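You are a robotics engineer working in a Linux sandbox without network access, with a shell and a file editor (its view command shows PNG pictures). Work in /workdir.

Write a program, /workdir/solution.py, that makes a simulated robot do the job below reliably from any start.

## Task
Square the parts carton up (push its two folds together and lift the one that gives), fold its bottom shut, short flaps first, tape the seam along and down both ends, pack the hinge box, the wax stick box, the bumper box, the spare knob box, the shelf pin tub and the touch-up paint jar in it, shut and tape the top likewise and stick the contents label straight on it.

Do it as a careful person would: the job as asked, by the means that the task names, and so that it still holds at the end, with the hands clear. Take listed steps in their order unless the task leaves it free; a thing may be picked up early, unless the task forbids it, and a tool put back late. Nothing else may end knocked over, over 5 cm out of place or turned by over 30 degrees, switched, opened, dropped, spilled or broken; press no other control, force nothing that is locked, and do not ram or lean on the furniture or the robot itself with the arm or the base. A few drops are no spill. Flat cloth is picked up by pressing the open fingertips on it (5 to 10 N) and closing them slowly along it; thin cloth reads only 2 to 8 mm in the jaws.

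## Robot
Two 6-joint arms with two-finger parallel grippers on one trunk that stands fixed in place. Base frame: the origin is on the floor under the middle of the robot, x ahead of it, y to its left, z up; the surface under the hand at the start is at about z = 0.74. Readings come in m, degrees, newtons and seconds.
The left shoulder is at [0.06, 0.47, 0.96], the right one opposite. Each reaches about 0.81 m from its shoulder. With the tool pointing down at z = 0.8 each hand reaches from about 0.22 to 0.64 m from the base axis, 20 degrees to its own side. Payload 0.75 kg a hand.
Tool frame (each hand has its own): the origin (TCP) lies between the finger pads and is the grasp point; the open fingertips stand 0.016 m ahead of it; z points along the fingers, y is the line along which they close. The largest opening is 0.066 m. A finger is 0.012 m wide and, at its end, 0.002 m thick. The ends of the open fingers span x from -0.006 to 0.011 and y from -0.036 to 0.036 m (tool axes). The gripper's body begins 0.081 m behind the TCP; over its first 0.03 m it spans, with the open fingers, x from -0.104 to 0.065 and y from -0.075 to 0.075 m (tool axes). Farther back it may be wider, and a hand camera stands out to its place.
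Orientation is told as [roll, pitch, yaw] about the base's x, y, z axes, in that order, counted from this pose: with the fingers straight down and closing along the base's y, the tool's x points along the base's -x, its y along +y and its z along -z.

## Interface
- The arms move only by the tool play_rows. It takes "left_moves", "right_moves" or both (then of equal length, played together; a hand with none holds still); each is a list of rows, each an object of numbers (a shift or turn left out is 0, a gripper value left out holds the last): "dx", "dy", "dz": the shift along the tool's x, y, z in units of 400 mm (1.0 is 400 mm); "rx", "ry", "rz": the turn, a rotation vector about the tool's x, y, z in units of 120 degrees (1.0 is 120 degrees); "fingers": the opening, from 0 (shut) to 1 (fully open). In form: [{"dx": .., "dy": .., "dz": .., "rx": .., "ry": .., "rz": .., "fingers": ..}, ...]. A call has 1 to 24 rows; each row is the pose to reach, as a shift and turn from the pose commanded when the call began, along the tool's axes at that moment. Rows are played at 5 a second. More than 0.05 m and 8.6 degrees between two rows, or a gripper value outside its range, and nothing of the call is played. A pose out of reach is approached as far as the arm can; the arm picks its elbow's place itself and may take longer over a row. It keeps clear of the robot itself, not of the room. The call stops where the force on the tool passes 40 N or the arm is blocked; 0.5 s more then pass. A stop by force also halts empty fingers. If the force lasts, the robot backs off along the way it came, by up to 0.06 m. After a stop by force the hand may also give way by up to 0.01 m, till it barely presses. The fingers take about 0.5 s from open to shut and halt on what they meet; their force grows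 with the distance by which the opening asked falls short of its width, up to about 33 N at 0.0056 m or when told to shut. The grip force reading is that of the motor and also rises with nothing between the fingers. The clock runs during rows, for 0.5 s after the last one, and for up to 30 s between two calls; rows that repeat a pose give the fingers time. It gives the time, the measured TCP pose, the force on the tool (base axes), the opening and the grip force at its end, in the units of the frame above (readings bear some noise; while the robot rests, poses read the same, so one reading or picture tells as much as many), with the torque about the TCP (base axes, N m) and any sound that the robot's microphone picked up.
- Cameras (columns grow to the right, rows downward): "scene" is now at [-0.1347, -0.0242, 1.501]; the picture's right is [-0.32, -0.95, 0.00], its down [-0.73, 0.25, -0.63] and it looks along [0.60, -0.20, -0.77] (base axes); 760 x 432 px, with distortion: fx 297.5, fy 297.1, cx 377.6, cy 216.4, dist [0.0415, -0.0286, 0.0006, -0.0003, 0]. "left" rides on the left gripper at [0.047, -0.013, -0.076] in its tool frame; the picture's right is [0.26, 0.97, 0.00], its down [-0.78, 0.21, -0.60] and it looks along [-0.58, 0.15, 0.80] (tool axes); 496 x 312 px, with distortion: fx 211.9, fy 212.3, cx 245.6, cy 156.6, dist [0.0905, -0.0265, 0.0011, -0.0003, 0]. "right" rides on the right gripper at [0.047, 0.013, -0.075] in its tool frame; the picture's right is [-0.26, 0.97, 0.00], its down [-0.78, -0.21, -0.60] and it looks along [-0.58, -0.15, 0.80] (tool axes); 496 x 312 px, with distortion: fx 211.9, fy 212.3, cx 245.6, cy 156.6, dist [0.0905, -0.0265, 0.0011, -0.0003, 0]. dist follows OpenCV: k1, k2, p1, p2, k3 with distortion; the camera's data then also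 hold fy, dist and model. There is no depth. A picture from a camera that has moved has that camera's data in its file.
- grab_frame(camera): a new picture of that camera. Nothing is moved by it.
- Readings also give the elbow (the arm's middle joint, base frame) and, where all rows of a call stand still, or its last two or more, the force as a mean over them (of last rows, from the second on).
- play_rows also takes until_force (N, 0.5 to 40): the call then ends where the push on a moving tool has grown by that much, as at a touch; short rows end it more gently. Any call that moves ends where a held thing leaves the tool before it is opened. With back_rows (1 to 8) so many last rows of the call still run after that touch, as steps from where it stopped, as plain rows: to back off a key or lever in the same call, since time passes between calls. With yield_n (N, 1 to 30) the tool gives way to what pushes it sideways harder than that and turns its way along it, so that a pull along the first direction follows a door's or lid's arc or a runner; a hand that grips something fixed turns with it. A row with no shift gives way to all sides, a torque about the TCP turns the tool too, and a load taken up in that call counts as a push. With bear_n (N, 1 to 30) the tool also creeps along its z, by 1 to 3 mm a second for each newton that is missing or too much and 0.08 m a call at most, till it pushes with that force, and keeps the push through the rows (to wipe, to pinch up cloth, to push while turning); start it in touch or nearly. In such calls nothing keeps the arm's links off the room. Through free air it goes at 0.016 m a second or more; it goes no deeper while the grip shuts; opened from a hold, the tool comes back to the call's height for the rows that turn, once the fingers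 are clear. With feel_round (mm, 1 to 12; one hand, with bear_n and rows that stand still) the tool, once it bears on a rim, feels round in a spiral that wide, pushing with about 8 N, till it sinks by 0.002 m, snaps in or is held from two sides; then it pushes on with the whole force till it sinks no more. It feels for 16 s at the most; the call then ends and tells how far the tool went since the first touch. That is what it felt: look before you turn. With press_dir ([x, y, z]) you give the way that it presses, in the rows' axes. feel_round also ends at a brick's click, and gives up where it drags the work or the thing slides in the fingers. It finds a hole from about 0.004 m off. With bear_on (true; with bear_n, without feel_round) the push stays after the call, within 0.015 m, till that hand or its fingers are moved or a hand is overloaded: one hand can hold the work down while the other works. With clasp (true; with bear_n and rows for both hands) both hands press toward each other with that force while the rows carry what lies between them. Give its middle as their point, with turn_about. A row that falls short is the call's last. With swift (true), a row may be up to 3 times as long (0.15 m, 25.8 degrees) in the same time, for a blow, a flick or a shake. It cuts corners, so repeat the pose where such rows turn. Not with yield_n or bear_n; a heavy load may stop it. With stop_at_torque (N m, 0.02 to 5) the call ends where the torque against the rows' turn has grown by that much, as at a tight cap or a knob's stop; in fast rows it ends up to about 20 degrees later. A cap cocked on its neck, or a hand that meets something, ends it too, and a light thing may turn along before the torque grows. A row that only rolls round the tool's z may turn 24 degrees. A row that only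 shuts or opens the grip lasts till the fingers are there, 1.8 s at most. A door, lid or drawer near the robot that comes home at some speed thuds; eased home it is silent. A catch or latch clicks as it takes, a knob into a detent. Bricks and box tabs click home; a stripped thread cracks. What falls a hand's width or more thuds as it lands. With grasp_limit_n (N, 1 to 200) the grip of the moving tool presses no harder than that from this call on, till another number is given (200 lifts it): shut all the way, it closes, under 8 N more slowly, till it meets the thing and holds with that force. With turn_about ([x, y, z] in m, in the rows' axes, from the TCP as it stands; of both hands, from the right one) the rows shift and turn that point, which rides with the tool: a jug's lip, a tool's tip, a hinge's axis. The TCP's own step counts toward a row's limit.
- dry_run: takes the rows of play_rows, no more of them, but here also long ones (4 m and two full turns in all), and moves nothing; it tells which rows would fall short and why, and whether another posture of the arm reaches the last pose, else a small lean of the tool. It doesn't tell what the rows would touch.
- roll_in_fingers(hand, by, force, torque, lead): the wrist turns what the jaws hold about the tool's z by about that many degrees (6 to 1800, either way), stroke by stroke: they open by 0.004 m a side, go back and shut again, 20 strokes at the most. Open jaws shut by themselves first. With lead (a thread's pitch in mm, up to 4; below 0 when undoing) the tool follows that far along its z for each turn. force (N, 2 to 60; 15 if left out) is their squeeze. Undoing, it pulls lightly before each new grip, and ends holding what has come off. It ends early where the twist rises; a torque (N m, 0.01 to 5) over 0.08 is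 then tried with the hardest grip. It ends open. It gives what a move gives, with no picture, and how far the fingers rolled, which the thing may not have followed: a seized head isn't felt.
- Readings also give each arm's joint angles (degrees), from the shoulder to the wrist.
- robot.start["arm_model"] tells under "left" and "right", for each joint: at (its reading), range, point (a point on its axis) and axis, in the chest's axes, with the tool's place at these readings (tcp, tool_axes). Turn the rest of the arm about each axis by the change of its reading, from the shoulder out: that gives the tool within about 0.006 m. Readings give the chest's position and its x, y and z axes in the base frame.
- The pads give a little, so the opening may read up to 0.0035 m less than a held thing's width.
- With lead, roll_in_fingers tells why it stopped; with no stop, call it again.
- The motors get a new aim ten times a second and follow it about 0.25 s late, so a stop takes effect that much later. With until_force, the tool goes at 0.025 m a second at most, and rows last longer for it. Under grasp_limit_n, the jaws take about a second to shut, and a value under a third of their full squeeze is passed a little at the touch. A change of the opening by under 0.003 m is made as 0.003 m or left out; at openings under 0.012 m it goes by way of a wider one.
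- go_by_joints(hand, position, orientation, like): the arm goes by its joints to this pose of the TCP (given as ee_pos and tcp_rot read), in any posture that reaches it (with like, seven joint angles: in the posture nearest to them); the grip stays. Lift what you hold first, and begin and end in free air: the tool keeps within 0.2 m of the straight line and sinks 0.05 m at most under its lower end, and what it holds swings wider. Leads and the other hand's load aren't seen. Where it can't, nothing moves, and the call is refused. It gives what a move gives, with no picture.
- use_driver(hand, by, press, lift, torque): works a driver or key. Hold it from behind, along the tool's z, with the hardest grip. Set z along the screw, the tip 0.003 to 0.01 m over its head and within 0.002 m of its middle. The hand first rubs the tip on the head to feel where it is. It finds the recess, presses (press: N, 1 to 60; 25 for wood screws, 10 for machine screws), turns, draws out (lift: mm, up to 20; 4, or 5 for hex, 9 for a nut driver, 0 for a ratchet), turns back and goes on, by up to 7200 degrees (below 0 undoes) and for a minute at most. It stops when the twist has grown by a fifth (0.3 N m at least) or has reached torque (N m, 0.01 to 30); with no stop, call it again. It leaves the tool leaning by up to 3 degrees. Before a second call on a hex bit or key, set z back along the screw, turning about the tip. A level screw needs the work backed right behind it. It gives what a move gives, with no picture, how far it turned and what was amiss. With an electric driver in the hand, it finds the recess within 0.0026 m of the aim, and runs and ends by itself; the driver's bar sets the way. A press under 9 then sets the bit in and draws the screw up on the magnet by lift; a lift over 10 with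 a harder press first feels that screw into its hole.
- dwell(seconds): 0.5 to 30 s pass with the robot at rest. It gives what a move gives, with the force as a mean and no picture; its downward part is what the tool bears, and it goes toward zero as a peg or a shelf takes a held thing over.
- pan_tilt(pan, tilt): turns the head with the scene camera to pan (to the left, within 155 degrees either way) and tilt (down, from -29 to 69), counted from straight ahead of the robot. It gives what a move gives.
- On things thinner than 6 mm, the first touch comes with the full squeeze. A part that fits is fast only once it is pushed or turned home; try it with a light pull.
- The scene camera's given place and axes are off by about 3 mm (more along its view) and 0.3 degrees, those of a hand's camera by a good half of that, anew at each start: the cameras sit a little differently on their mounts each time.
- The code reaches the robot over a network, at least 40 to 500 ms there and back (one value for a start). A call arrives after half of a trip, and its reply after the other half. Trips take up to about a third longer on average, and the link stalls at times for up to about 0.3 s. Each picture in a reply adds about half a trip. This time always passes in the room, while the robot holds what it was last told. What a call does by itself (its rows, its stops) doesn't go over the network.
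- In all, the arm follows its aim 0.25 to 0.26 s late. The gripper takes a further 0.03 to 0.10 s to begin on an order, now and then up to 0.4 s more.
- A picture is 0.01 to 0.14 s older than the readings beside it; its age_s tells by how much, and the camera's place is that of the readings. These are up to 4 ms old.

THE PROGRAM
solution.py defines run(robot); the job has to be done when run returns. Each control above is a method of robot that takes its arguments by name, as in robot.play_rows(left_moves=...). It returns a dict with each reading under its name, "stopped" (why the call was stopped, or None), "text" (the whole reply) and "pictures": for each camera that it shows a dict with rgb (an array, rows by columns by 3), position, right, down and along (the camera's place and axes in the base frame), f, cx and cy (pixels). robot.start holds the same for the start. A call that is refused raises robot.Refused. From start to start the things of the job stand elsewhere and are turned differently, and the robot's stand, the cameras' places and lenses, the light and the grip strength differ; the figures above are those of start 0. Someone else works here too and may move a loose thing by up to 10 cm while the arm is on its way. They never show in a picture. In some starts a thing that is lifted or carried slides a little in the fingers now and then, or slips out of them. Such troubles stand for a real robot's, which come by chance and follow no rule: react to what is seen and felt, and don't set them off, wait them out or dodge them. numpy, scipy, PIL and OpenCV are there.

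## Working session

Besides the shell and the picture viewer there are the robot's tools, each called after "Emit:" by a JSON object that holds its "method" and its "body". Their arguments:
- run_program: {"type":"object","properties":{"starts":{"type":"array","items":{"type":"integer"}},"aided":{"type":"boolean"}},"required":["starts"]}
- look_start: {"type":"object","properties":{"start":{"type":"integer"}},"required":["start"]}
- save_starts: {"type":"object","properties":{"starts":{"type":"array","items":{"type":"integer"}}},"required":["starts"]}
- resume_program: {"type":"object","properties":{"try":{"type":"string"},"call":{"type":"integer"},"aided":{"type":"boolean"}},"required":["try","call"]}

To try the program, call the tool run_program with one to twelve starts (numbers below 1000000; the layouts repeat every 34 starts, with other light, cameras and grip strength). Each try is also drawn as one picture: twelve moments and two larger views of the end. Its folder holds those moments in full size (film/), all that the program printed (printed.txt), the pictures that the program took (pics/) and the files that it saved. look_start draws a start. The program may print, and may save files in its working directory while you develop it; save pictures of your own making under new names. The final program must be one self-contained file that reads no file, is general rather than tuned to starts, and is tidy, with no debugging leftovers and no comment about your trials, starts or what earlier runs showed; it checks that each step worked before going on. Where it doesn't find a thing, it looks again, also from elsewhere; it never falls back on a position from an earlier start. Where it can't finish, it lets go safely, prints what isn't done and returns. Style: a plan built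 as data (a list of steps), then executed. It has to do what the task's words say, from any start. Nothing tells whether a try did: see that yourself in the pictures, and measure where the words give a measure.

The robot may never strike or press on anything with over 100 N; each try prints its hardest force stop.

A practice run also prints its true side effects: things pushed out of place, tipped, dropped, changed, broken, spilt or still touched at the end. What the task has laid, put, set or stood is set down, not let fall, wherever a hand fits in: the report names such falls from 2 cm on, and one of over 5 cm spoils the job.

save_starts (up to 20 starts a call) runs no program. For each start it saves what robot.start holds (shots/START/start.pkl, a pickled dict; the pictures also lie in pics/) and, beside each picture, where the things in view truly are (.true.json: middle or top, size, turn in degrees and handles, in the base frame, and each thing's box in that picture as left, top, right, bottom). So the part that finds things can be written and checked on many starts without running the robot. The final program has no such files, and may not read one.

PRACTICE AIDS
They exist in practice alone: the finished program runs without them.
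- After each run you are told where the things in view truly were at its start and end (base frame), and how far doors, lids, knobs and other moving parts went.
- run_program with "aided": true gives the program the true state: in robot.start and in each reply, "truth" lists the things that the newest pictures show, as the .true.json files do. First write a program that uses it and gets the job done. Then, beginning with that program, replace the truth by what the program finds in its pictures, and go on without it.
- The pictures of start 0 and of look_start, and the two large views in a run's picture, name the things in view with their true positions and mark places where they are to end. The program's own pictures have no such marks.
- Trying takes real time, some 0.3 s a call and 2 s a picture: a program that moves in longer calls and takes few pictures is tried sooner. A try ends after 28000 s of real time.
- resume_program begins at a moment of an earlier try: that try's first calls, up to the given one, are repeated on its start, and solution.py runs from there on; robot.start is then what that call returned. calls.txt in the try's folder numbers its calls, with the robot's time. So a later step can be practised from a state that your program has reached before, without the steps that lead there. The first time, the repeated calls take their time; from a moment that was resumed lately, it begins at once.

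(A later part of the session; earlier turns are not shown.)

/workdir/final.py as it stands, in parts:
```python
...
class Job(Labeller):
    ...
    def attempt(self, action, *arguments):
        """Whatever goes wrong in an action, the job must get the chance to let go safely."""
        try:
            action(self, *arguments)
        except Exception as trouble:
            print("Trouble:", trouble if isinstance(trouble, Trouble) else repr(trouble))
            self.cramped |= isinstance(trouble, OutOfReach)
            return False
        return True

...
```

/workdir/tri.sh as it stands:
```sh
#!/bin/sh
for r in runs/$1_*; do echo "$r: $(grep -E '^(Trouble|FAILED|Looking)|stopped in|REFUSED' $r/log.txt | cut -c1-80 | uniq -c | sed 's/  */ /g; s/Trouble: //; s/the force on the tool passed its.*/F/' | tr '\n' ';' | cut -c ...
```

Emit:
{"method": "run_program", "body": {"starts": [67,300,301,302,303,304,305,306,307,308,309,310], "aided": true}}

```text
start 67: the program ran to its end; ended at 1927 s after 900 calls; force stops 0; side effects: none; picture: runs/110_start67/film.png
truly, at the start (base frame, m): parts carton middle [0.381, -0.318, 0.742], turned -80.0 degrees; hinge box middle [0.355, 0.038, 0.76], turned -95.0 degrees; parts carton inside top [0.337, -0.326, 0.828], turned -80.0 degrees; wax stick box middle [0.352, -0.092, 0.751], turned -91.0 degrees; bumper box middle [0.422, 0.002, 0.75], turned -91.0 degrees; spare knob box middle [0.423, -0.078, 0.76], turned 20.0 degrees; shelf pin tub middle [0.506, -0.024, 0.757], turned 84.0 degrees; touch-up paint jar middle [0.504, -0.101, 0.761], turned -49.0 degrees; contents label middle [0.607, -0.045, 0.815], turned -78.0 degrees; green light lead middle [0.396, 0.17, 0.743]; green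 plug middle [0.506, 0.122, 0.747], turned -90.0 degrees; parts carton left bottom flap middle [0.286, -0.299, 0.749], turned to 0.0 degrees (shut 90.0, open 0.0); parts carton front bottom flap middle [0.289, -0.334, 0.742], turned to 0.0 degrees (shut 90.0, open 0.0); parts carton left wall middle [0.375, -0.284, 0.749], turned to 2.0 degrees (shut 90.0, open 0.0); green plug middle [0.506, 0.218, 0.747], turned -90.0 degrees; parts carton back bottom flap middle [0.318, -0.502, 0.752], turned to 0.0 degrees (shut 90.0, open 0.0)
truly, at the end (base frame, m): parts carton middle [0.46, -0.161, 0.792], turned -66.0 degrees; contents label middle [0.422, -0.179, 0.845], turned -157.0 degrees
truly, parts that move: parts carton left bottom flap turns from 90 (shut) to 0 (open) degrees: 0 at the start, 0 to 138.9 on the way, 89.7 at the end; parts carton front bottom flap turns from 90 (shut) to 0 (open) degrees: 0 at the start, 0 to 90.3 on the way, 90 at the end; parts carton left wall turns from 90 (shut) to 0 (open) degrees: 2 at the start, 2 to 135 on the way, 89.7 at the end; parts carton back bottom flap turns from 90 (shut) to 0 (open) degrees: 0 at the start, 0 to 90.3 on the way, 90 at the end; parts carton back wall turns from 90 (shut) to 0 (open) degrees: 178 at the start, 45 to 178 on the way, 90.3 at the end; parts carton left top flap turns from 90 (shut) to 0 (open) degrees: 0 at the start, 0 to 138.9 on the way, 90 at the end; parts carton front top flap turns from 90 (shut) to 0 (open) degrees: 0 at the start, -1.6 to 90.3 on the way, 90.3 at the end; parts carton back top flap turns from 90 (shut) to 0 (open) degrees: 0 at the start, -0.2 to 90.3 on the way, 89.8 at the end

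start 300: the program ran to its end; ended at 1863 s after 887 calls; force stops 1, the hardest at 40 N; side effects: none; picture: runs/110_start300/film.png
truly, at the start (base frame, m): parts carton middle [0.457, -0.32, 0.742], turned -92.0 degrees; hinge box middle [0.314, 0.054, 0.76], turned -93.0 degrees; parts carton inside top [0.413, -0.318, 0.828], turned -92.0 degrees; wax stick box middle [0.311, -0.107, 0.751], turned -70.0 degrees; bumper box middle [0.408, -0.006, 0.75], turned 95.0 degrees; spare knob box middle [0.474, 0.013, 0.76], turned -89.0 degrees; shelf pin tub middle [0.477, -0.121, 0.757], turned 67.0 degrees; touch-up paint jar middle [0.38, 0.067, 0.761], turned 2.0 degrees; contents label middle [0.572, -0.046, 0.815], turned -95.0 degrees; parts carton front bottom flap middle [0.363, -0.316, 0.742], turned to 0.0 degrees (shut 90.0, open 0.0); parts carton left bottom flap middle [0.369, -0.281, 0.749], turned to 0.0 degrees (shut 90.0, open 0.0); parts carton left wall middle [0.459, -0.285, 0.749], turned to 2.0 degrees (shut 90.0, open 0.0); parts carton back bottom flap middle [0.357, -0.486, 0.752], turned to 0.0 degrees (shut 90.0, open 0.0); parts carton back wall middle [0.45, -0.49, 0.752], turned to 178.0 degrees (shut 90.0, open 0.0); parts carton left top flap middle [0.549, -0.288, 0.749], turned to 0.0 degrees (shut 90.0, open 0.0); parts carton front top flap middle [0.551, -0.324, 0.742], turned to 0.0 degrees (shut 90.0, open 0.0)
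truly, at the end (base frame, m): parts carton middle [0.457, -0.145, 0.792], turned -67.0 degrees; contents label middle [0.42, -0.162, 0.845], turned -157.0 degrees; red tape gun middle [0.413, -0.691, 0.769], turned 8.0 degrees
truly, parts that move: parts carton front bottom flap turns from 90 (shut) to 0 (open) degrees: 0 at the start, 0 to 90.3 on the way, 90 at the end; parts carton left bottom flap turns from 90 (shut) to 0 (open) degrees: 0 at the start, 0 to 139.4 on the way, 89.7 at the end; parts carton left wall turns from 90 (shut) to 0 (open) degrees: 2 at the start, 2 to 135 on the way, 89.7 at the end; parts carton back bottom flap turns from 90 (shut) to 0 (open) degrees: 0 at the start, 0 to 90.3 on the way, 90 at the end; parts carton back wall turns from 90 (shut) to 0 (open) degrees: 178 at the start, 45 to 178 on the way, 90.3 at the end; parts carton left top flap turns from 90 (shut) to 0 (open) degrees: 0 at the start, -0.5 to 139 on the way, 90 at the end; parts carton front top flap turns from 90 (shut) to 0 (open) degrees: 0 at the start, -0.9 to 90.3 on the way, 90.3 at the end; parts carton back top flap turns from 90 (shut) to 0 (open) degrees: 0 at the start, 0 to 90.3 on the way, 89.8 at the end

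start 301: the program ran to its end; ended at 1646 s after 864 calls; force stops 0; side effects: none; picture: runs/110_start301/film.png
truly, at the start (base frame, m): parts carton middle [0.422, -0.206, 0.742], turned -85.0 degrees; hinge box middle [0.339, 0.066, 0.76], turned 59.0 degrees; parts carton inside top [0.377, -0.21, 0.828], turned -85.0 degrees; wax stick box middle [0.515, 0.031, 0.751], turned 165.0 degrees; bumper box middle [0.444, 0.112, 0.75], turned -176.0 degrees; spare knob box middle [0.358, -0.045, 0.76], turned 0.0 degrees; shelf pin tub middle [0.654, 0.091, 0.757], turned 50.0 degrees; touch-up paint jar middle [0.495, -0.045, 0.761], turned -90.0 degrees; contents label middle [0.614, -0.05, 0.815], turned -87.0 degrees; parts carton left bottom flap middle [0.329, -0.179, 0.749], turned to 0.0 degrees (shut 90.0, open 0.0); parts carton front bottom flap middle [0.328, -0.214, 0.742], turned to 0.0 degrees (shut 90.0, open 0.0); green light lead middle [0.396, 0.22, 0.743]; parts carton left wall middle [0.419, -0.171, 0.749], turned to 2.0 degrees (shut 90.0, open 0.0); green plug middle [0.506, 0.172, 0.747], turned -90.0 degrees; parts carton back bottom flap middle [0.342, -0.383, 0.752], turned to 0.0 degrees (shut 90.0, open 0.0); parts carton left top flap middle [0.508, -0.164, 0.749], turned to 0.0 degrees (shut 90.0, open 0.0)
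truly, at the end (base frame, m): parts carton middle [0.48, -0.1, 0.792], turned -64.0 degrees; contents label middle [0.445, -0.121, 0.845], turned -154.0 degrees; red tape gun middle [0.481, -0.671, 0.769], turned 4.0 degrees
truly, parts that move: parts carton left bottom flap turns from 90 (shut) to 0 (open) degrees: 0 at the start, 0 to 139.1 on the way, 89.7 at the end; parts carton front bottom flap turns from 90 (shut) to 0 (open) degrees: 0 at the start, 0 to 90.3 on the way, 90 at the end; parts carton left wall turns from 90 (shut) to 0 (open) degrees: 2 at the start, 2 to 135 on the way, 89.7 at the end; parts carton back bottom flap turns from 90 (shut) to 0 (open) degrees: 0 at the start, 0 to 90.3 on the way, 90 at the end; parts carton left top flap turns from 90 (shut) to 0 (open) degrees: 0 at the start, 0 to 138.9 on the way, 90 at the end; parts carton front top flap turns from 90 (shut) to 0 (open) degrees: 0 at the start, -0.7 to 90.3 on the way, 90.3 at the end; parts carton back wall turns from 90 (shut) to 0 (open) degrees: 178 at the start, 45 to 178 on the way, 90.3 at the end; parts carton back top flap turns from 90 (shut) to 0 (open) degrees: 0 at the start, 0 to 90.3 on the way, 89.8 at the end

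start 302: the program ran to its end; ended at 1709 s after 935 calls; force stops 1, the hardest at 40 N; side effects: none; picture: runs/110_start302/film.png
truly, at the start (base frame, m): parts carton middle [0.437, -0.301, 0.742], turned -88.0 degrees; hinge box middle [0.332, 0.053, 0.76], turned -143.0 degrees; parts carton inside top [0.393, -0.303, 0.828], turned -88.0 degrees; wax stick box middle [0.322, -0.113, 0.751], turned 60.0 degrees; bumper box middle [0.423, 0.034, 0.75], turned -105.0 degrees; spare knob box middle [0.421, -0.06, 0.76], turned -21.0 degrees; shelf pin tub middle [0.5, -0.02, 0.757], turned 39.0 degrees; touch-up paint jar middle [0.495, -0.095, 0.761], turned -90.0 degrees; contents label middle [0.59, -0.045, 0.815], turned -90.0 degrees; parts carton front bottom flap middle [0.343, -0.305, 0.742], turned to 0.0 degrees (shut 90.0, open 0.0); parts carton left bottom flap middle [0.346, -0.269, 0.749], turned to 0.0 degrees (shut 90.0, open 0.0); green light lead middle [0.396, 0.17, 0.743]; green plug middle [0.506, 0.122, 0.747], turned -90.0 degrees; parts carton back bottom flap middle [0.349, -0.474, 0.752], turned to 0.0 degrees (shut 90.0, open 0.0); parts carton left wall middle [0.436, -0.266, 0.749], turned to 2.0 degrees (shut 90.0, open 0.0); parts carton back wall middle [0.443, -0.471, 0.752], turned to 178.0 degrees (shut 90.0, open 0.0)
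truly, at the end (base frame, m): parts carton middle [0.438, -0.136, 0.792], turned -71.0 degrees; contents label middle [0.4, -0.152, 0.845], turned -162.0 degrees; red tape gun middle [0.488, -0.736, 0.769], turned 9.0 degrees
truly, parts that move: parts carton front bottom flap turns from 90 (shut) to 0 (open) degrees: 0 at the start, 0 to 90.3 on the way, 90 at the end; parts carton left bottom flap turns from 90 (shut) to 0 (open) degrees: 0 at the start, 0 to 138.9 on the way, 89.7 at the end; parts carton back bottom flap turns from 90 (shut) to 0 (open) degrees: 0 at the start, 0 to 90.3 on the way, 90 at the end; parts carton left wall turns from 90 (shut) to 0 (open) degrees: 2 at the start, 2 to 135 on the way, 89.7 at the end; parts carton back wall turns from 90 (shut) to 0 (open) degrees: 178 at the start, 45 to 178 on the way, 90.3 at the end; parts carton left top flap turns from 90 (shut) to 0 (open) degrees: 0 at the start, 0 to 139.1 on the way, 90 at the end; parts carton front top flap turns from 90 (shut) to 0 (open) degrees: 0 at the start, -1.5 to 90.3 on the way, 90.3 at the end; parts carton back top flap turns from 90 (shut) to 0 (open) degrees: 0 at the start, -0.3 to 90.3 on the way, 89.8 at the end

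start 303: the program ran to its end; ended at 1620 s after 821 calls; force stops 0; side effects: none; picture: runs/110_start303/film.png
truly, at the start (base frame, m): parts carton middle [0.49, -0.166, 0.742], turned -87.0 degrees; hinge box middle [0.339, 0.083, 0.76], turned -36.0 degrees; parts carton inside top [0.446, -0.168, 0.828], turned -87.0 degrees; wax stick box middle [0.384, -0.008, 0.751], turned 4.0 degrees; bumper box middle [0.428, 0.191, 0.75], turned -74.0 degrees; spare knob box middle [0.42, 0.055, 0.76], turned -89.0 degrees; shelf pin tub middle [0.479, 0.119, 0.757], turned 177.0 degrees; touch-up paint jar middle [0.503, 0.009, 0.761], turned 143.0 degrees; contents label middle [0.578, 0.144, 0.815], turned -105.0 degrees; parts carton left bottom flap middle [0.398, -0.135, 0.749], turned to 0.0 degrees (shut 90.0, open 0.0); parts carton front bottom flap middle [0.396, -0.171, 0.742], turned to 0.0 degrees (shut 90.0, open 0.0); parts carton left wall middle [0.488, -0.131, 0.749], turned to 2.0 degrees (shut 90.0, open 0.0); parts carton back bottom flap middle [0.405, -0.34, 0.752], turned to 0.0 degrees (shut 90.0, open 0.0); green light lead middle [0.396, 0.32, 0.743]; green plug middle [0.506, 0.272, 0.747], turned -90.0 degrees; parts carton left top flap middle [0.578, -0.126, 0.749], turned to 0.0 degrees (shut 90.0, open 0.0)
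truly, at the end (base frame, m): parts carton middle [0.468, -0.087, 0.792], turned -64.0 degrees; red tape gun middle [0.483, -0.566, 0.769], turned 29.0 degrees
truly, parts that move: parts carton left bottom flap turns from 90 (shut) to 0 (open) degrees: 0 at the start, 0 to 139.2 on the way, 89.7 at the end; parts carton front bottom flap turns from 90 (shut) to 0 (open) degrees: 0 at the start, 0 to 90.3 on the way, 90 at the end; parts carton left wall turns from 90 (shut) to 0 (open) degrees: 2 at the start, 2 to 135 on the way, 89.7 at the end; parts carton back bottom flap turns from 90 (shut) to 0 (open) degrees: 0 at the start, 0 to 90.3 on the way, 90 at the end; parts carton left top flap turns from 90 (shut) to 0 (open) degrees: 0 at the start, 0 to 139.4 on the way, 90 at the end; parts carton front top flap turns from 90 (shut) to 0 (open) degrees: 0 at the start, -1.3 to 90.3 on the way, 90.3 at the end; parts carton back wall turns from 90 (shut) to 0 (open) degrees: 178 at the start, 45 to 178 on the way, 90.3 at the end; parts carton right bottom flap turns from 90 (shut) to 0 (open) degrees: -0 at the start, -0 to 139.6 on the way, 89.7 at the end

start 304: the program ran to its end; ended at 1887 s after 888 calls; force stops 0; side effects: none; picture: runs/110_start304/film.png
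truly, at the start (base frame, m): parts carton middle [0.483, -0.321, 0.742], turned -85.0 degrees; hinge box middle [0.333, 0.065, 0.76], turned -100.0 degrees; parts carton inside top [0.438, -0.325, 0.828], turned -85.0 degrees; wax stick box middle [0.32, -0.16, 0.751], turned -109.0 degrees; bumper box middle [0.532, 0.038, 0.75], turned -59.0 degrees; spare knob box middle [0.366, -0.047, 0.76], turned -111.0 degrees; shelf pin tub middle [0.508, -0.123, 0.757], turned -91.0 degrees; touch-up paint jar middle [0.423, -0.132, 0.761], turned 50.0 degrees; contents label middle [0.593, -0.096, 0.815], turned -97.0 degrees; green plug middle [0.456, 0.122, 0.747], turned -90.0 degrees; green light lead middle [0.346, 0.17, 0.743]; green plug middle [0.456, 0.218, 0.747], turned -90.0 degrees; parts carton back bottom flap middle [0.405, -0.499, 0.752], turned to 0.0 degrees (shut 90.0, open 0.0); parts carton back wall middle [0.498, -0.49, 0.752], turned to 178.0 degrees (shut 90.0, open 0.0); parts carton front bottom flap middle [0.389, -0.33, 0.742], turned to 0.0 degrees (shut 90.0, open 0.0); label feeder middle [0.619, -0.099, 0.777], turned -97.0 degrees
truly, at the end (base frame, m): parts carton middle [0.446, -0.153, 0.792], turned -72.0 degrees; contents label middle [0.414, -0.17, 0.845], turned -159.0 degrees; red tape gun middle [0.427, -0.682, 0.769], turned 1.0 degrees
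truly, parts that move: parts carton back bottom flap turns from 90 (shut) to 0 (open) degrees: 0 at the start, 0 to 90.3 on the way, 90 at the end; parts carton back wall turns from 90 (shut) to 0 (open) degrees: 178 at the start, 45 to 178 on the way, 90.3 at the end; parts carton front bottom flap turns from 90 (shut) to 0 (open) degrees: 0 at the start, 0 to 90.3 on the way, 90 at the end; parts carton left top flap turns from 90 (shut) to 0 (open) degrees: 0 at the start, -0.1 to 139.1 on the way, 90 at the end; parts carton left wall turns from 90 (shut) to 0 (open) degrees: 2 at the start, 2 to 135 on the way, 89.7 at the end; parts carton left bottom flap turns from 90 (shut) to 0 (open) degrees: 0 at the start, 0 to 139 on the way, 89.7 at the end; parts carton right bottom flap turns from 90 (shut) to 0 (open) degrees: -0 at the start, -0 to 139.7 on the way, 89.7 at the end; parts carton back top flap turns from 90 (shut) to 0 (open) degrees: 0 at the start, 0 to 90.3 on the way, 89.7 at the end

start 305: the program ran to its end; ended at 1877 s after 878 calls; force stops 1, the hardest at 40 N; side effects: none; picture: runs/110_start305/film.png
truly, at the start (base frame, m): parts carton middle [0.381, -0.318, 0.742], turned -80.0 degrees; hinge box middle [0.355, 0.038, 0.76], turned -95.0 degrees; parts carton inside top [0.337, -0.326, 0.828], turned -80.0 degrees; wax stick box middle [0.352, -0.092, 0.751], turned -91.0 degrees; bumper box middle [0.422, 0.002, 0.75], turned -91.0 degrees; spare knob box middle [0.423, -0.078, 0.76], turned 20.0 degrees; shelf pin tub middle [0.506, -0.024, 0.757], turned 84.0 degrees; touch-up paint jar middle [0.504, -0.101, 0.761], turned -49.0 degrees; contents label middle [0.607, -0.045, 0.815], turned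 -78.0 degrees; blue plug middle [0.506, 0.403, 0.747], turned -90.0 degrees; blue light lead middle [0.396, 0.355, 0.743]; parts carton left bottom flap middle [0.286, -0.299, 0.749], turned to 0.0 degrees (shut 90.0, open 0.0); parts carton front bottom flap middle [0.289, -0.334, 0.742], turned to 0.0 degrees (shut 90.0, open 0.0); parts carton left wall middle [0.375, -0.284, 0.749], turned to 2.0 degrees (shut 90.0, open 0.0); blue plug middle [0.506, 0.307, 0.747], turned -90.0 degrees; parts carton back bottom flap middle [0.318, -0.502, 0.752], turned to 0.0 degrees (shut 90.0, open 0.0)
truly, at the end (base frame, m): parts carton middle [0.478, -0.139, 0.792], turned -62.0 degrees; contents label middle [0.442, -0.161, 0.845], turned -152.0 degrees; red tape gun middle [0.531, -0.715, 0.769], turned -5.0 degrees
truly, parts that move: parts carton left bottom flap turns from 90 (shut) to 0 (open) degrees: 0 at the start, 0 to 139.2 on the way, 89.7 at the end; parts carton front bottom flap turns from 90 (shut) to 0 (open) degrees: 0 at the start, 0 to 90.3 on the way, 90 at the end; parts carton left wall turns from 90 (shut) to 0 (open) degrees: 2 at the start, 2 to 135 on the way, 89.7 at the end; parts carton back bottom flap turns from 90 (shut) to 0 (open) degrees: 0 at the start, 0 to 90.3 on the way, 90 at the end; parts carton back wall turns from 90 (shut) to 0 (open) degrees: 178 at the start, 45 to 178 on the way, 90.3 at the end; parts carton left top flap turns from 90 (shut) to 0 (open) degrees: 0 at the start, 0 to 139.2 on the way, 90 at the end; parts carton front top flap turns from 90 (shut) to 0 (open) degrees: 0 at the start, -1.5 to 90.3 on the way, 90.3 at the end; parts carton back top flap turns from 90 (shut) to 0 (open) degrees: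 0 at the start, -0.1 to 90.3 on the way, 89.7 at the end

start 306: the program ran to its end; ended at 1848 s after 834 calls; force stops 0; side effects: none; picture: runs/110_start306/film.png
truly, at the start (base frame, m): parts carton middle [0.47, -0.26, 0.742], turned -90.0 degrees; hinge box middle [0.308, 0.049, 0.76], turned 98.0 degrees; parts carton inside top [0.425, -0.26, 0.828], turned -90.0 degrees; wax stick box middle [0.345, -0.045, 0.751], turned -89.0 degrees; bumper box middle [0.424, 0.112, 0.75], turned 160.0 degrees; spare knob box middle [0.42, -0.045, 0.76], turned -89.0 degrees; shelf pin tub middle [0.502, 0.003, 0.757], turned 146.0 degrees; touch-up paint jar middle [0.414, 0.019, 0.761], turned -159.0 degrees; contents label middle [0.59, 0.005, 0.815], turned -90.0 degrees; parts carton front bottom flap middle [0.376, -0.26, 0.742], turned to 0.0 degrees (shut 90.0, open 0.0); parts carton left bottom flap middle [0.38, -0.225, 0.749], turned to 0.0 degrees (shut 90.0, open 0.0); green light lead middle [0.396, 0.22, 0.743]; parts carton left wall middle [0.47, -0.225, 0.749], turned to 2.0 degrees (shut 90.0, open 0.0); parts carton back bottom flap middle [0.376, -0.43, 0.752], turned to 0.0 degrees (shut 90.0, open 0.0); parts carton back wall middle [0.47, -0.43, 0.752], turned to 178.0 degrees (shut 90.0, open 0.0); green plug middle [0.506, 0.172, 0.747], turned -90.0 degrees
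truly, at the end (base frame, m): parts carton middle [0.47, -0.084, 0.792], turned -64.0 degrees; contents label middle [0.434, -0.105, 0.845], turned -155.0 degrees; red tape gun middle [0.494, -0.693, 0.769], turned 9.0 degrees
truly, parts that move: parts carton front bottom flap turns from 90 (shut) to 0 (open) degrees: 0 at the start, 0 to 90.3 on the way, 90 at the end; parts carton left bottom flap turns from 90 (shut) to 0 (open) degrees: 0 at the start, 0 to 139 on the way, 89.7 at the end; parts carton left wall turns from 90 (shut) to 0 (open) degrees: 2 at the start, 2 to 135 on the way, 89.7 at the end; parts carton back bottom flap turns from 90 (shut) to 0 (open) degrees: 0 at the start, 0 to 90.3 on the way, 90 at the end; parts carton back wall turns from 90 (shut) to 0 (open) degrees: 178 at the start, 45 to 178 on the way, 90.3 at the end; parts carton left top flap turns from 90 (shut) to 0 (open) degrees: 0 at the start, 0 to 138.9 on the way, 90 at the end; parts carton front top flap turns from 90 (shut) to 0 (open) degrees: 0 at the start, -0.4 to 90.3 on the way, 90.3 at the end; parts carton back top flap turns from 90 (shut) to 0 (open) degrees: 0 at the start, 0 to 90.3 on the way, 89.8 at the end

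start 307: the program ran to its end; ended at 1873 s after 963 calls; force stops 0; side effects: none; picture: runs/110_start307/film.png
truly, at the start (base frame, m): parts carton middle [0.466, -0.309, 0.742], turned -62.0 degrees; hinge box middle [0.331, 0.101, 0.76], turned -93.0 degrees; parts carton inside top [0.427, -0.329, 0.828], turned -62.0 degrees; wax stick box middle [0.362, -0.093, 0.751], turned -116.0 degrees; bumper box middle [0.477, 0.041, 0.75], turned -142.0 degrees; spare knob box middle [0.464, -0.087, 0.76], turned 4.0 degrees; shelf pin tub middle [0.549, -0.093, 0.757], turned -83.0 degrees; touch-up paint jar middle [0.561, -0.023, 0.761], turned -80.0 degrees; contents label middle [0.592, 0.083, 0.815], turned -89.0 degrees; parts carton left bottom flap middle [0.37, -0.32, 0.749], turned to 0.0 degrees (shut 90.0, open 0.0); parts carton left wall middle [0.449, -0.277, 0.749], turned to 2.0 degrees (shut 90.0, open 0.0); parts carton front bottom flap middle [0.383, -0.353, 0.742], turned to 0.0 degrees (shut 90.0, open 0.0); parts carton left top flap middle [0.529, -0.235, 0.749], turned to 0.0 degrees (shut 90.0, open 0.0); green light lead middle [0.396, 0.22, 0.743]; parts carton front top flap middle [0.549, -0.264, 0.742], turned to 0.0 degrees (shut 90.0, open 0.0); green plug middle [0.506, 0.172, 0.747], turned -90.0 degrees
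truly, at the end (base frame, m): parts carton middle [0.469, -0.1, 0.792], turned -64.0 degrees; contents label middle [0.433, -0.123, 0.845], turned -155.0 degrees; red tape gun middle [0.47, -0.7, 0.769], turned 6.0 degrees
truly, parts that move: parts carton left bottom flap turns from 90 (shut) to 0 (open) degrees: 0 at the start, 0 to 139.4 on the way, 89.7 at the end; parts carton left wall turns from 90 (shut) to 0 (open) degrees: 2 at the start, 2 to 135 on the way, 89.8 at the end; parts carton front bottom flap turns from 90 (shut) to 0 (open) degrees: 0 at the start, 0 to 90.3 on the way, 90 at the end; parts carton left top flap turns from 90 (shut) to 0 (open) degrees: 0 at the start, 0 to 139.1 on the way, 90 at the end; parts carton front top flap turns from 90 (shut) to 0 (open) degrees: 0 at the start, -0.5 to 90.3 on the way, 90.3 at the end; parts carton back bottom flap turns from 90 (shut) to 0 (open) degrees: 0 at the start, 0 to 90.3 on the way, 90 at the end; parts carton back wall turns from 90 (shut) to 0 (open) degrees: 178 at the start, 45 to 178 on the way, 90.2 at the end; parts carton right bottom flap turns from 90 (shut) to 0 (open) degrees: -0 at the start, -0 to 139.5 on the way, 89.7 at the end

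start 308: the program ran to its end; ended at 1675 s after 878 calls; force stops 1, the hardest at 40 N; side effects: none; picture: runs/110_start308/film.png
truly, at the start (base frame, m): parts carton middle [0.39, -0.347, 0.742], turned -68.0 degrees; hinge box middle [0.29, 0.003, 0.76], turned 63.0 degrees; parts carton inside top [0.349, -0.364, 0.828], turned -68.0 degrees; wax stick box middle [0.263, -0.143, 0.751], turned -90.0 degrees; bumper box middle [0.389, 0.055, 0.75], turned -90.0 degrees; spare knob box middle [0.537, -0.136, 0.76], turned -159.0 degrees; shelf pin tub middle [0.356, -0.123, 0.757], turned -175.0 degrees; touch-up paint jar middle [0.435, -0.099, 0.761], turned 123.0 degrees; contents label middle [0.551, 0.021, 0.815], turned -109.0 degrees; green light lead middle [0.346, 0.17, 0.743]; parts carton back wall middle [0.454, -0.504, 0.752], turned to 178.0 degrees (shut 90.0, open 0.0); parts carton back bottom flap middle [0.367, -0.54, 0.752], turned to 0.0 degrees (shut 90.0, open 0.0); green plug middle [0.456, 0.122, 0.747], turned -90.0 degrees; parts carton left wall middle [0.377, -0.315, 0.749], turned to 2.0 degrees (shut 90.0, open 0.0); parts carton front bottom flap middle [0.303, -0.383, 0.742], turned to 0.0 degrees (shut 90.0, open 0.0); parts carton left bottom flap middle [0.293, -0.349, 0.749], turned to 0.0 degrees (shut 90.0, open 0.0)
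truly, at the end (base frame, m): parts carton middle [0.484, -0.085, 0.792], turned -64.0 degrees; contents label middle [0.445, -0.104, 0.845], turned -155.0 degrees; red tape gun middle [0.496, -0.725, 0.769], turned 11.0 degrees
truly, parts that move: parts carton back wall turns from 90 (shut) to 0 (open) degrees: 178 at the start, 45 to 178 on the way, 90.4 at the end; parts carton back bottom flap turns from 90 (shut) to 0 (open) degrees: 0 at the start, 0 to 90.3 on the way, 90 at the end; parts carton left wall turns from 90 (shut) to 0 (open) degrees: 2 at the start, 2 to 135 on the way, 89.6 at the end; parts carton front bottom flap turns from 90 (shut) to 0 (open) degrees: 0 at the start, 0 to 90.3 on the way, 90 at the end; parts carton left bottom flap turns from 90 (shut) to 0 (open) degrees: 0 at the start, 0 to 139 on the way, 89.7 at the end; parts carton left top flap turns from 90 (shut) to 0 (open) degrees: 0 at the start, 0 to 138.9 on the way, 90 at the end; parts carton front top flap turns from 90 (shut) to 0 (open) degrees: 0 at the start, -0.3 to 90.3 on the way, 90.3 at the end; parts carton back top flap turns from 90 (shut) to 0 (open) degrees: 0 at the start, 0 to 90.3 on the way, 89.7 at the end

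start 309: the program ran to its end; ended at 1611 s after 864 calls; force stops 0; side effects: none; picture: runs/110_start309/film.png
truly, at the start (base frame, m): parts carton middle [0.449, -0.255, 0.742], turned -81.0 degrees; hinge box middle [0.359, 0.121, 0.76], turned 151.0 degrees; parts carton inside top [0.405, -0.262, 0.828], turned -81.0 degrees; wax stick box middle [0.354, -0.054, 0.751], turned -25.0 degrees; bumper box middle [0.462, 0.157, 0.75], turned 173.0 degrees; spare knob box middle [0.498, 0.023, 0.76], turned 178.0 degrees; shelf pin tub middle [0.567, 0.223, 0.757], turned -2.0 degrees; touch-up paint jar middle [0.418, 0.033, 0.761], turned 138.0 degrees; contents label middle [0.576, 0.072, 0.815], turned -94.0 degrees; parts carton left bottom flap middle [0.354, -0.234, 0.749], turned to 0.0 degrees (shut 90.0, open 0.0); parts carton front bottom flap middle [0.356, -0.269, 0.742], turned to 0.0 degrees (shut 90.0, open 0.0); parts carton left wall middle [0.443, -0.22, 0.749], turned to 2.0 degrees (shut 90.0, open 0.0); green light lead middle [0.396, 0.27, 0.743]; parts carton left top flap middle [0.532, -0.206, 0.749], turned to 0.0 degrees (shut 90.0, open 0.0); green plug middle [0.506, 0.222, 0.747], turned -90.0 degrees; parts carton front top flap middle [0.541, -0.24, 0.742], turned to 0.0 degrees (shut 90.0, open 0.0)
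truly, at the end (base frame, m): parts carton middle [0.481, -0.086, 0.792], turned -64.0 degrees; contents label middle [0.444, -0.106, 0.845], turned -154.0 degrees
truly, parts that move: parts carton left bottom flap turns from 90 (shut) to 0 (open) degrees: 0 at the start, 0 to 139.1 on the way, 89.7 at the end; parts carton front bottom flap turns from 90 (shut) to 0 (open) degrees: 0 at the start, 0 to 90.3 on the way, 90 at the end; parts carton left wall turns from 90 (shut) to 0 (open) degrees: 2 at the start, 2 to 135 on the way, 89.7 at the end; parts carton left top flap turns from 90 (shut) to 0 (open) degrees: 0 at the start, 0 to 139 on the way, 90 at the end; parts carton front top flap turns from 90 (shut) to 0 (open) degrees: 0 at the start, -0.5 to 90.3 on the way, 90.3 at the end; parts carton back bottom flap turns from 90 (shut) to 0 (open) degrees: 0 at the start, 0 to 90.3 on the way, 90 at the end; parts carton back wall turns from 90 (shut) to 0 (open) degrees: 178 at the start, 45 to 178 on the way, 90.3 at the end; parts carton right bottom flap turns from 90 (shut) to 0 (open) degrees: -0 at the start, -0 to 139.8 on the way, 89.7 at the end

start 310: the program ran to its end; ended at 1764 s after 919 calls; force stops 0; side effects: none; picture: runs/110_start310/film.png
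truly, at the start (base frame, m): parts carton middle [0.47, -0.31, 0.742], turned -90.0 degrees; hinge box middle [0.373, 0.029, 0.76], turned -73.0 degrees; parts carton inside top [0.425, -0.31, 0.828], turned -90.0 degrees; wax stick box middle [0.345, -0.095, 0.751], turned -89.0 degrees; bumper box middle [0.428, -0.076, 0.75], turned 118.0 degrees; spare knob box middle [0.573, -0.153, 0.76], turned -88.0 degrees; shelf pin tub middle [0.459, 0.076, 0.757], turned 95.0 degrees; touch-up paint jar middle [0.495, -0.095, 0.761], turned -90.0 degrees; contents label middle [0.59, -0.045, 0.815], turned -90.0 degrees; parts carton left bottom flap middle [0.38, -0.275, 0.749], turned to 0.0 degrees (shut 90.0, open 0.0); parts carton front bottom flap middle [0.376, -0.31, 0.742], turned to 0.0 degrees (shut 90.0, open 0.0); parts carton back bottom flap middle [0.376, -0.48, 0.752], turned to 0.0 degrees (shut 90.0, open 0.0); parts carton left wall middle [0.47, -0.275, 0.749], turned to 2.0 degrees (shut 90.0, open 0.0); parts carton back wall middle [0.47, -0.48, 0.752], turned to 178.0 degrees (shut 90.0, open 0.0); green light lead middle [0.396, 0.17, 0.743]; green plug middle [0.506, 0.122, 0.747], turned -90.0 degrees
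truly, at the end (base frame, m): parts carton middle [0.467, -0.086, 0.792], turned -64.0 degrees; contents label middle [0.429, -0.105, 0.845], turned -156.0 degrees; red tape gun middle [0.493, -0.74, 0.769], turned 10.0 degrees
truly, parts that move: parts carton left bottom flap turns from 90 (shut) to 0 (open) degrees: 0 at the start, 0 to 138.9 on the way, 89.7 at the end; parts carton front bottom flap turns from 90 (shut) to 0 (open) degrees: 0 at the start, 0 to 90.3 on the way, 90 at the end; parts carton back bottom flap turns from 90 (shut) to 0 (open) degrees: 0 at the start, 0 to 90.3 on the way, 90 at the end; parts carton left wall turns from 90 (shut) to 0 (open) degrees: 2 at the start, 2 to 135 on the way, 89.8 at the end; parts carton back wall turns from 90 (shut) to 0 (open) degrees: 178 at the start, 45 to 178 on the way, 90.2 at the end; parts carton left top flap turns from 90 (shut) to 0 (open) degrees: 0 at the start, 0 to 139.1 on the way, 90 at the end; parts carton back top flap turns from 90 (shut) to 0 (open) degrees: 0 at the start, 0 to 90.3 on the way, 89.8 at the end; parts carton right bottom flap turns from 90 (shut) to 0 (open) degrees: -0 at the start, -0 to 139.4 on the way, 89.7 at the end
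```

```bash
cd /workdir; for r in runs/110_*; do echo "$r: $(grep -E '^(Trouble|FAILED|Looking)|stopped in' $r/log.txt | grep -v 'held thing left' | cut -c1-80 | uniq -c | sed 's/  */ /g; s/Trouble: //; s/the force on the tool passed its.*/F/' | tr '\n' ';' | cut -c1-330)"; done; tail -12 runs/110_start303/log.txt | cut -c1-200; grep "see tape gun" runs/110_start303/log.txt | head -1; ls runs/110_start303/film
```

```text
runs/110_start300:  1 the right hand finds no grip on the hinge box; 1 the right hand finds no grip on the bumper box; 1 >> 260 ['stopped in row 4 (left hand): F;
runs/110_start301:  1 the fingers missed the shelf pin tub;
runs/110_start302:  1 >> 279 ['stopped in row 3 (left hand): F; 1 the hands do not bear on the carton's folds;
runs/110_start303:  1 the fingers missed the hinge box;
runs/110_start304: 
runs/110_start305:  1 the fingers missed the touch-up paint jar; 1 >> 243 ['stopped in row 4 (left hand): F;
runs/110_start306: 
runs/110_start307:  1 the fingers missed the wax stick box;
runs/110_start308:  1 >> 284 ['stopped in row 4 (left hand): F;
runs/110_start309:  1 the fingers missed the touch-up paint jar;
runs/110_start310:  2 something slipped out of the left hand;
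runs/110_start67: 
#802 label u1 a44 z3 yaw-0 tilt5 [1. 5.]
KEEP 23 lay the label on time 1580.4 n 802
== 24 press the label on, straight t=1580 real 1447
#805 label u1 a44 z2 yaw-0 tilt0 [1. 2.]
#807 label u1 a44 z2 yaw-0 tilt0 [1. 2.]
#809 label u1 a44 z2 yaw-0 tilt0 [1. 2.]
#811 label u1 a44 z2 yaw-0 tilt0 [1. 2.]
#816 see carton at [ 0.392 -0.125] -63.8 sh 1 fl [90. 90.] [0.99]
#816 label u1 a44 z2 yaw-0 tilt0 [1. 2.]
#817 see label on the carton  [0.9 1. ]
  label at [0.0017 0.0455 0.    ] -0.819820168671626
KEEP 24 press the label on, straight time 1614.6 n 817
#70 see tape gun [2. 1.] -1 [0.78 1.  ]
00_0s.png
01_410s.png
02_671s.png
03_1020s.png
04_1163s.png
05_1272s.png
06_1340s.png
07_1376s.png
08_1509s.png
09_1551s.png
10_1615s.png
11_1620s.png
```

View /workdir/runs/110_start303/film.png

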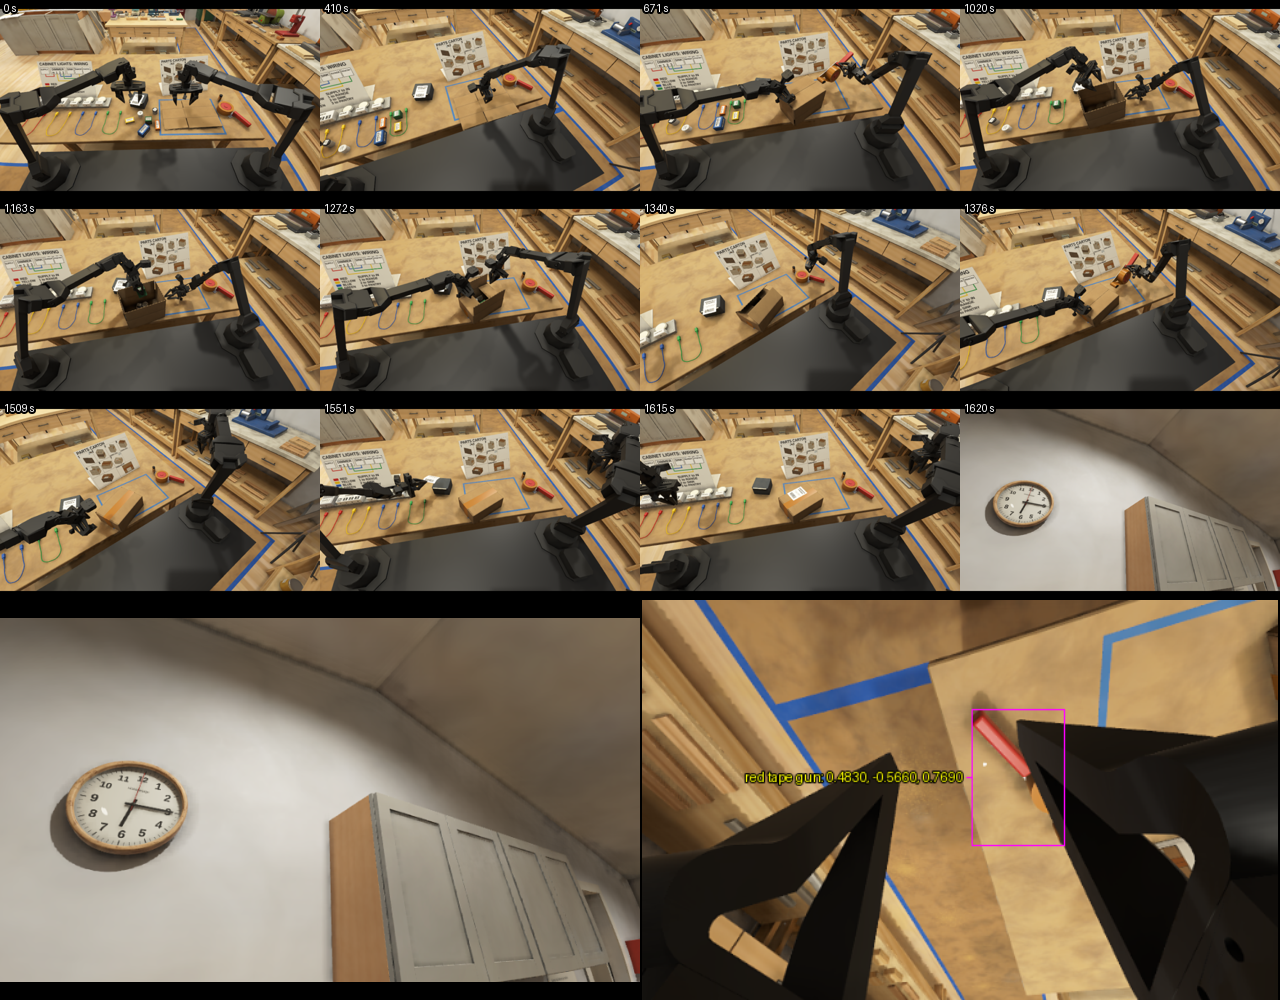

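```bash
cd /workdir && ls && wc -l src/*.py && cat build.py && cat tri.sh
```

```text
ana1.py
ana2.py
ana3.py
ana4.py
build.py
cache
crop.py
ed.sh
final.py
hdr.py
lint.py
lr.sh
mock.py
mont.py
pics
runs
sh.sh
shots
sm.py
solution.py
src
start0
tools.py
tri.sh
    10 src/calib.py
   169 src/cam.py
   110 src/carton.py
   449 src/core.py
    88 src/dev.py
   100 src/dev2.py
   288 src/finding.py
   140 src/old_skills.py
    92 src/plan.py
   909 src/skills.py
    72 src/steps0.py
    51 src/steps1.py
   127 src/things.py
   173 src/vision.py
   221 src/ways.py
   276 src/world.py
  3275 total
"""src/*.py -> final.py, without the development lines"""
import ast,re
FILES='core cam world calib vision carton things finding ways skills plan'.split()
DEBUG={'show','carton','box_truth','check','in_carton','label_true','true_grip','gun_true'}
HEAD='''"""Square a carton up, shut and tape its bottom, pack six items in it, shut and tape its top, and label it.

The arms and cameras are first calibrated on the taped rectangle of the bench. Each thing is then found by fitting its
shape to the pictures. PLAN, at the end, lists the steps; each one looks before it acts and checks what it has done.
Lengths are in metres, angles in degrees (those of joints in radians), forces in newtons.
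"""
'''
def is_debug(st,text):
    if not (isinstance(st,ast.Expr) and isinstance(st.value,ast.Call)): return False
    f=st.value.func
    if isinstance(f,ast.Name): return f.id in DEBUG or f.id=='print' and not text.startswith(('print("','print(f"'))
    return text in ('self.look(R)','self.look(L)')
def strip(src):
    lines=[l for l in src.split('\n') if not l.endswith('# DEV')]; src='\n'.join(lines); cuts=[]
    for st in ast.walk(ast.parse(src)):
        if isinstance(st,ast.stmt) and st.lineno==st.end_lineno and is_debug(st,lines[st.lineno-1][st.col_offset:st.end_col_offset]): cuts.append((st.lineno-1,st.col_offset,st.end_col_offset))
    for n,a,b in sorted(cuts,reverse=True):
        l=lines[n]; assert l[a-2:a]=='; ',l; lines[n]=l[:a-2]+l[b:]
    return '\n'.join(lines)
out=HEAD+''.join(strip(open(f'/workdir/src/{f}.py').read()) for f in FILES)
out=re.sub(r'\n{4,}','\n\n\n',out); ast.parse(out); open('/workdir/final.py','w').write(out)
for n,l in enumerate(out.split('\n')):
    if re.search(r'; (?![^"]*")',l) and '#' not in l or len(l)>150: print('look',n+1,l[:170])
print(out.count('\n'),'lines',len(out),'bytes')
#!/bin/sh
for r in runs/$1_*; do echo "$r: $(grep -E '^(Trouble|FAILED|Looking)|stopped in|REFUSED' $r/log.txt | cut -c1-80 | uniq -c | sed 's/  */ /g; s/Trouble: //; s/the force on the tool passed its.*/F/' | tr '\n' ';' | cut -c1-430)"; done
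```

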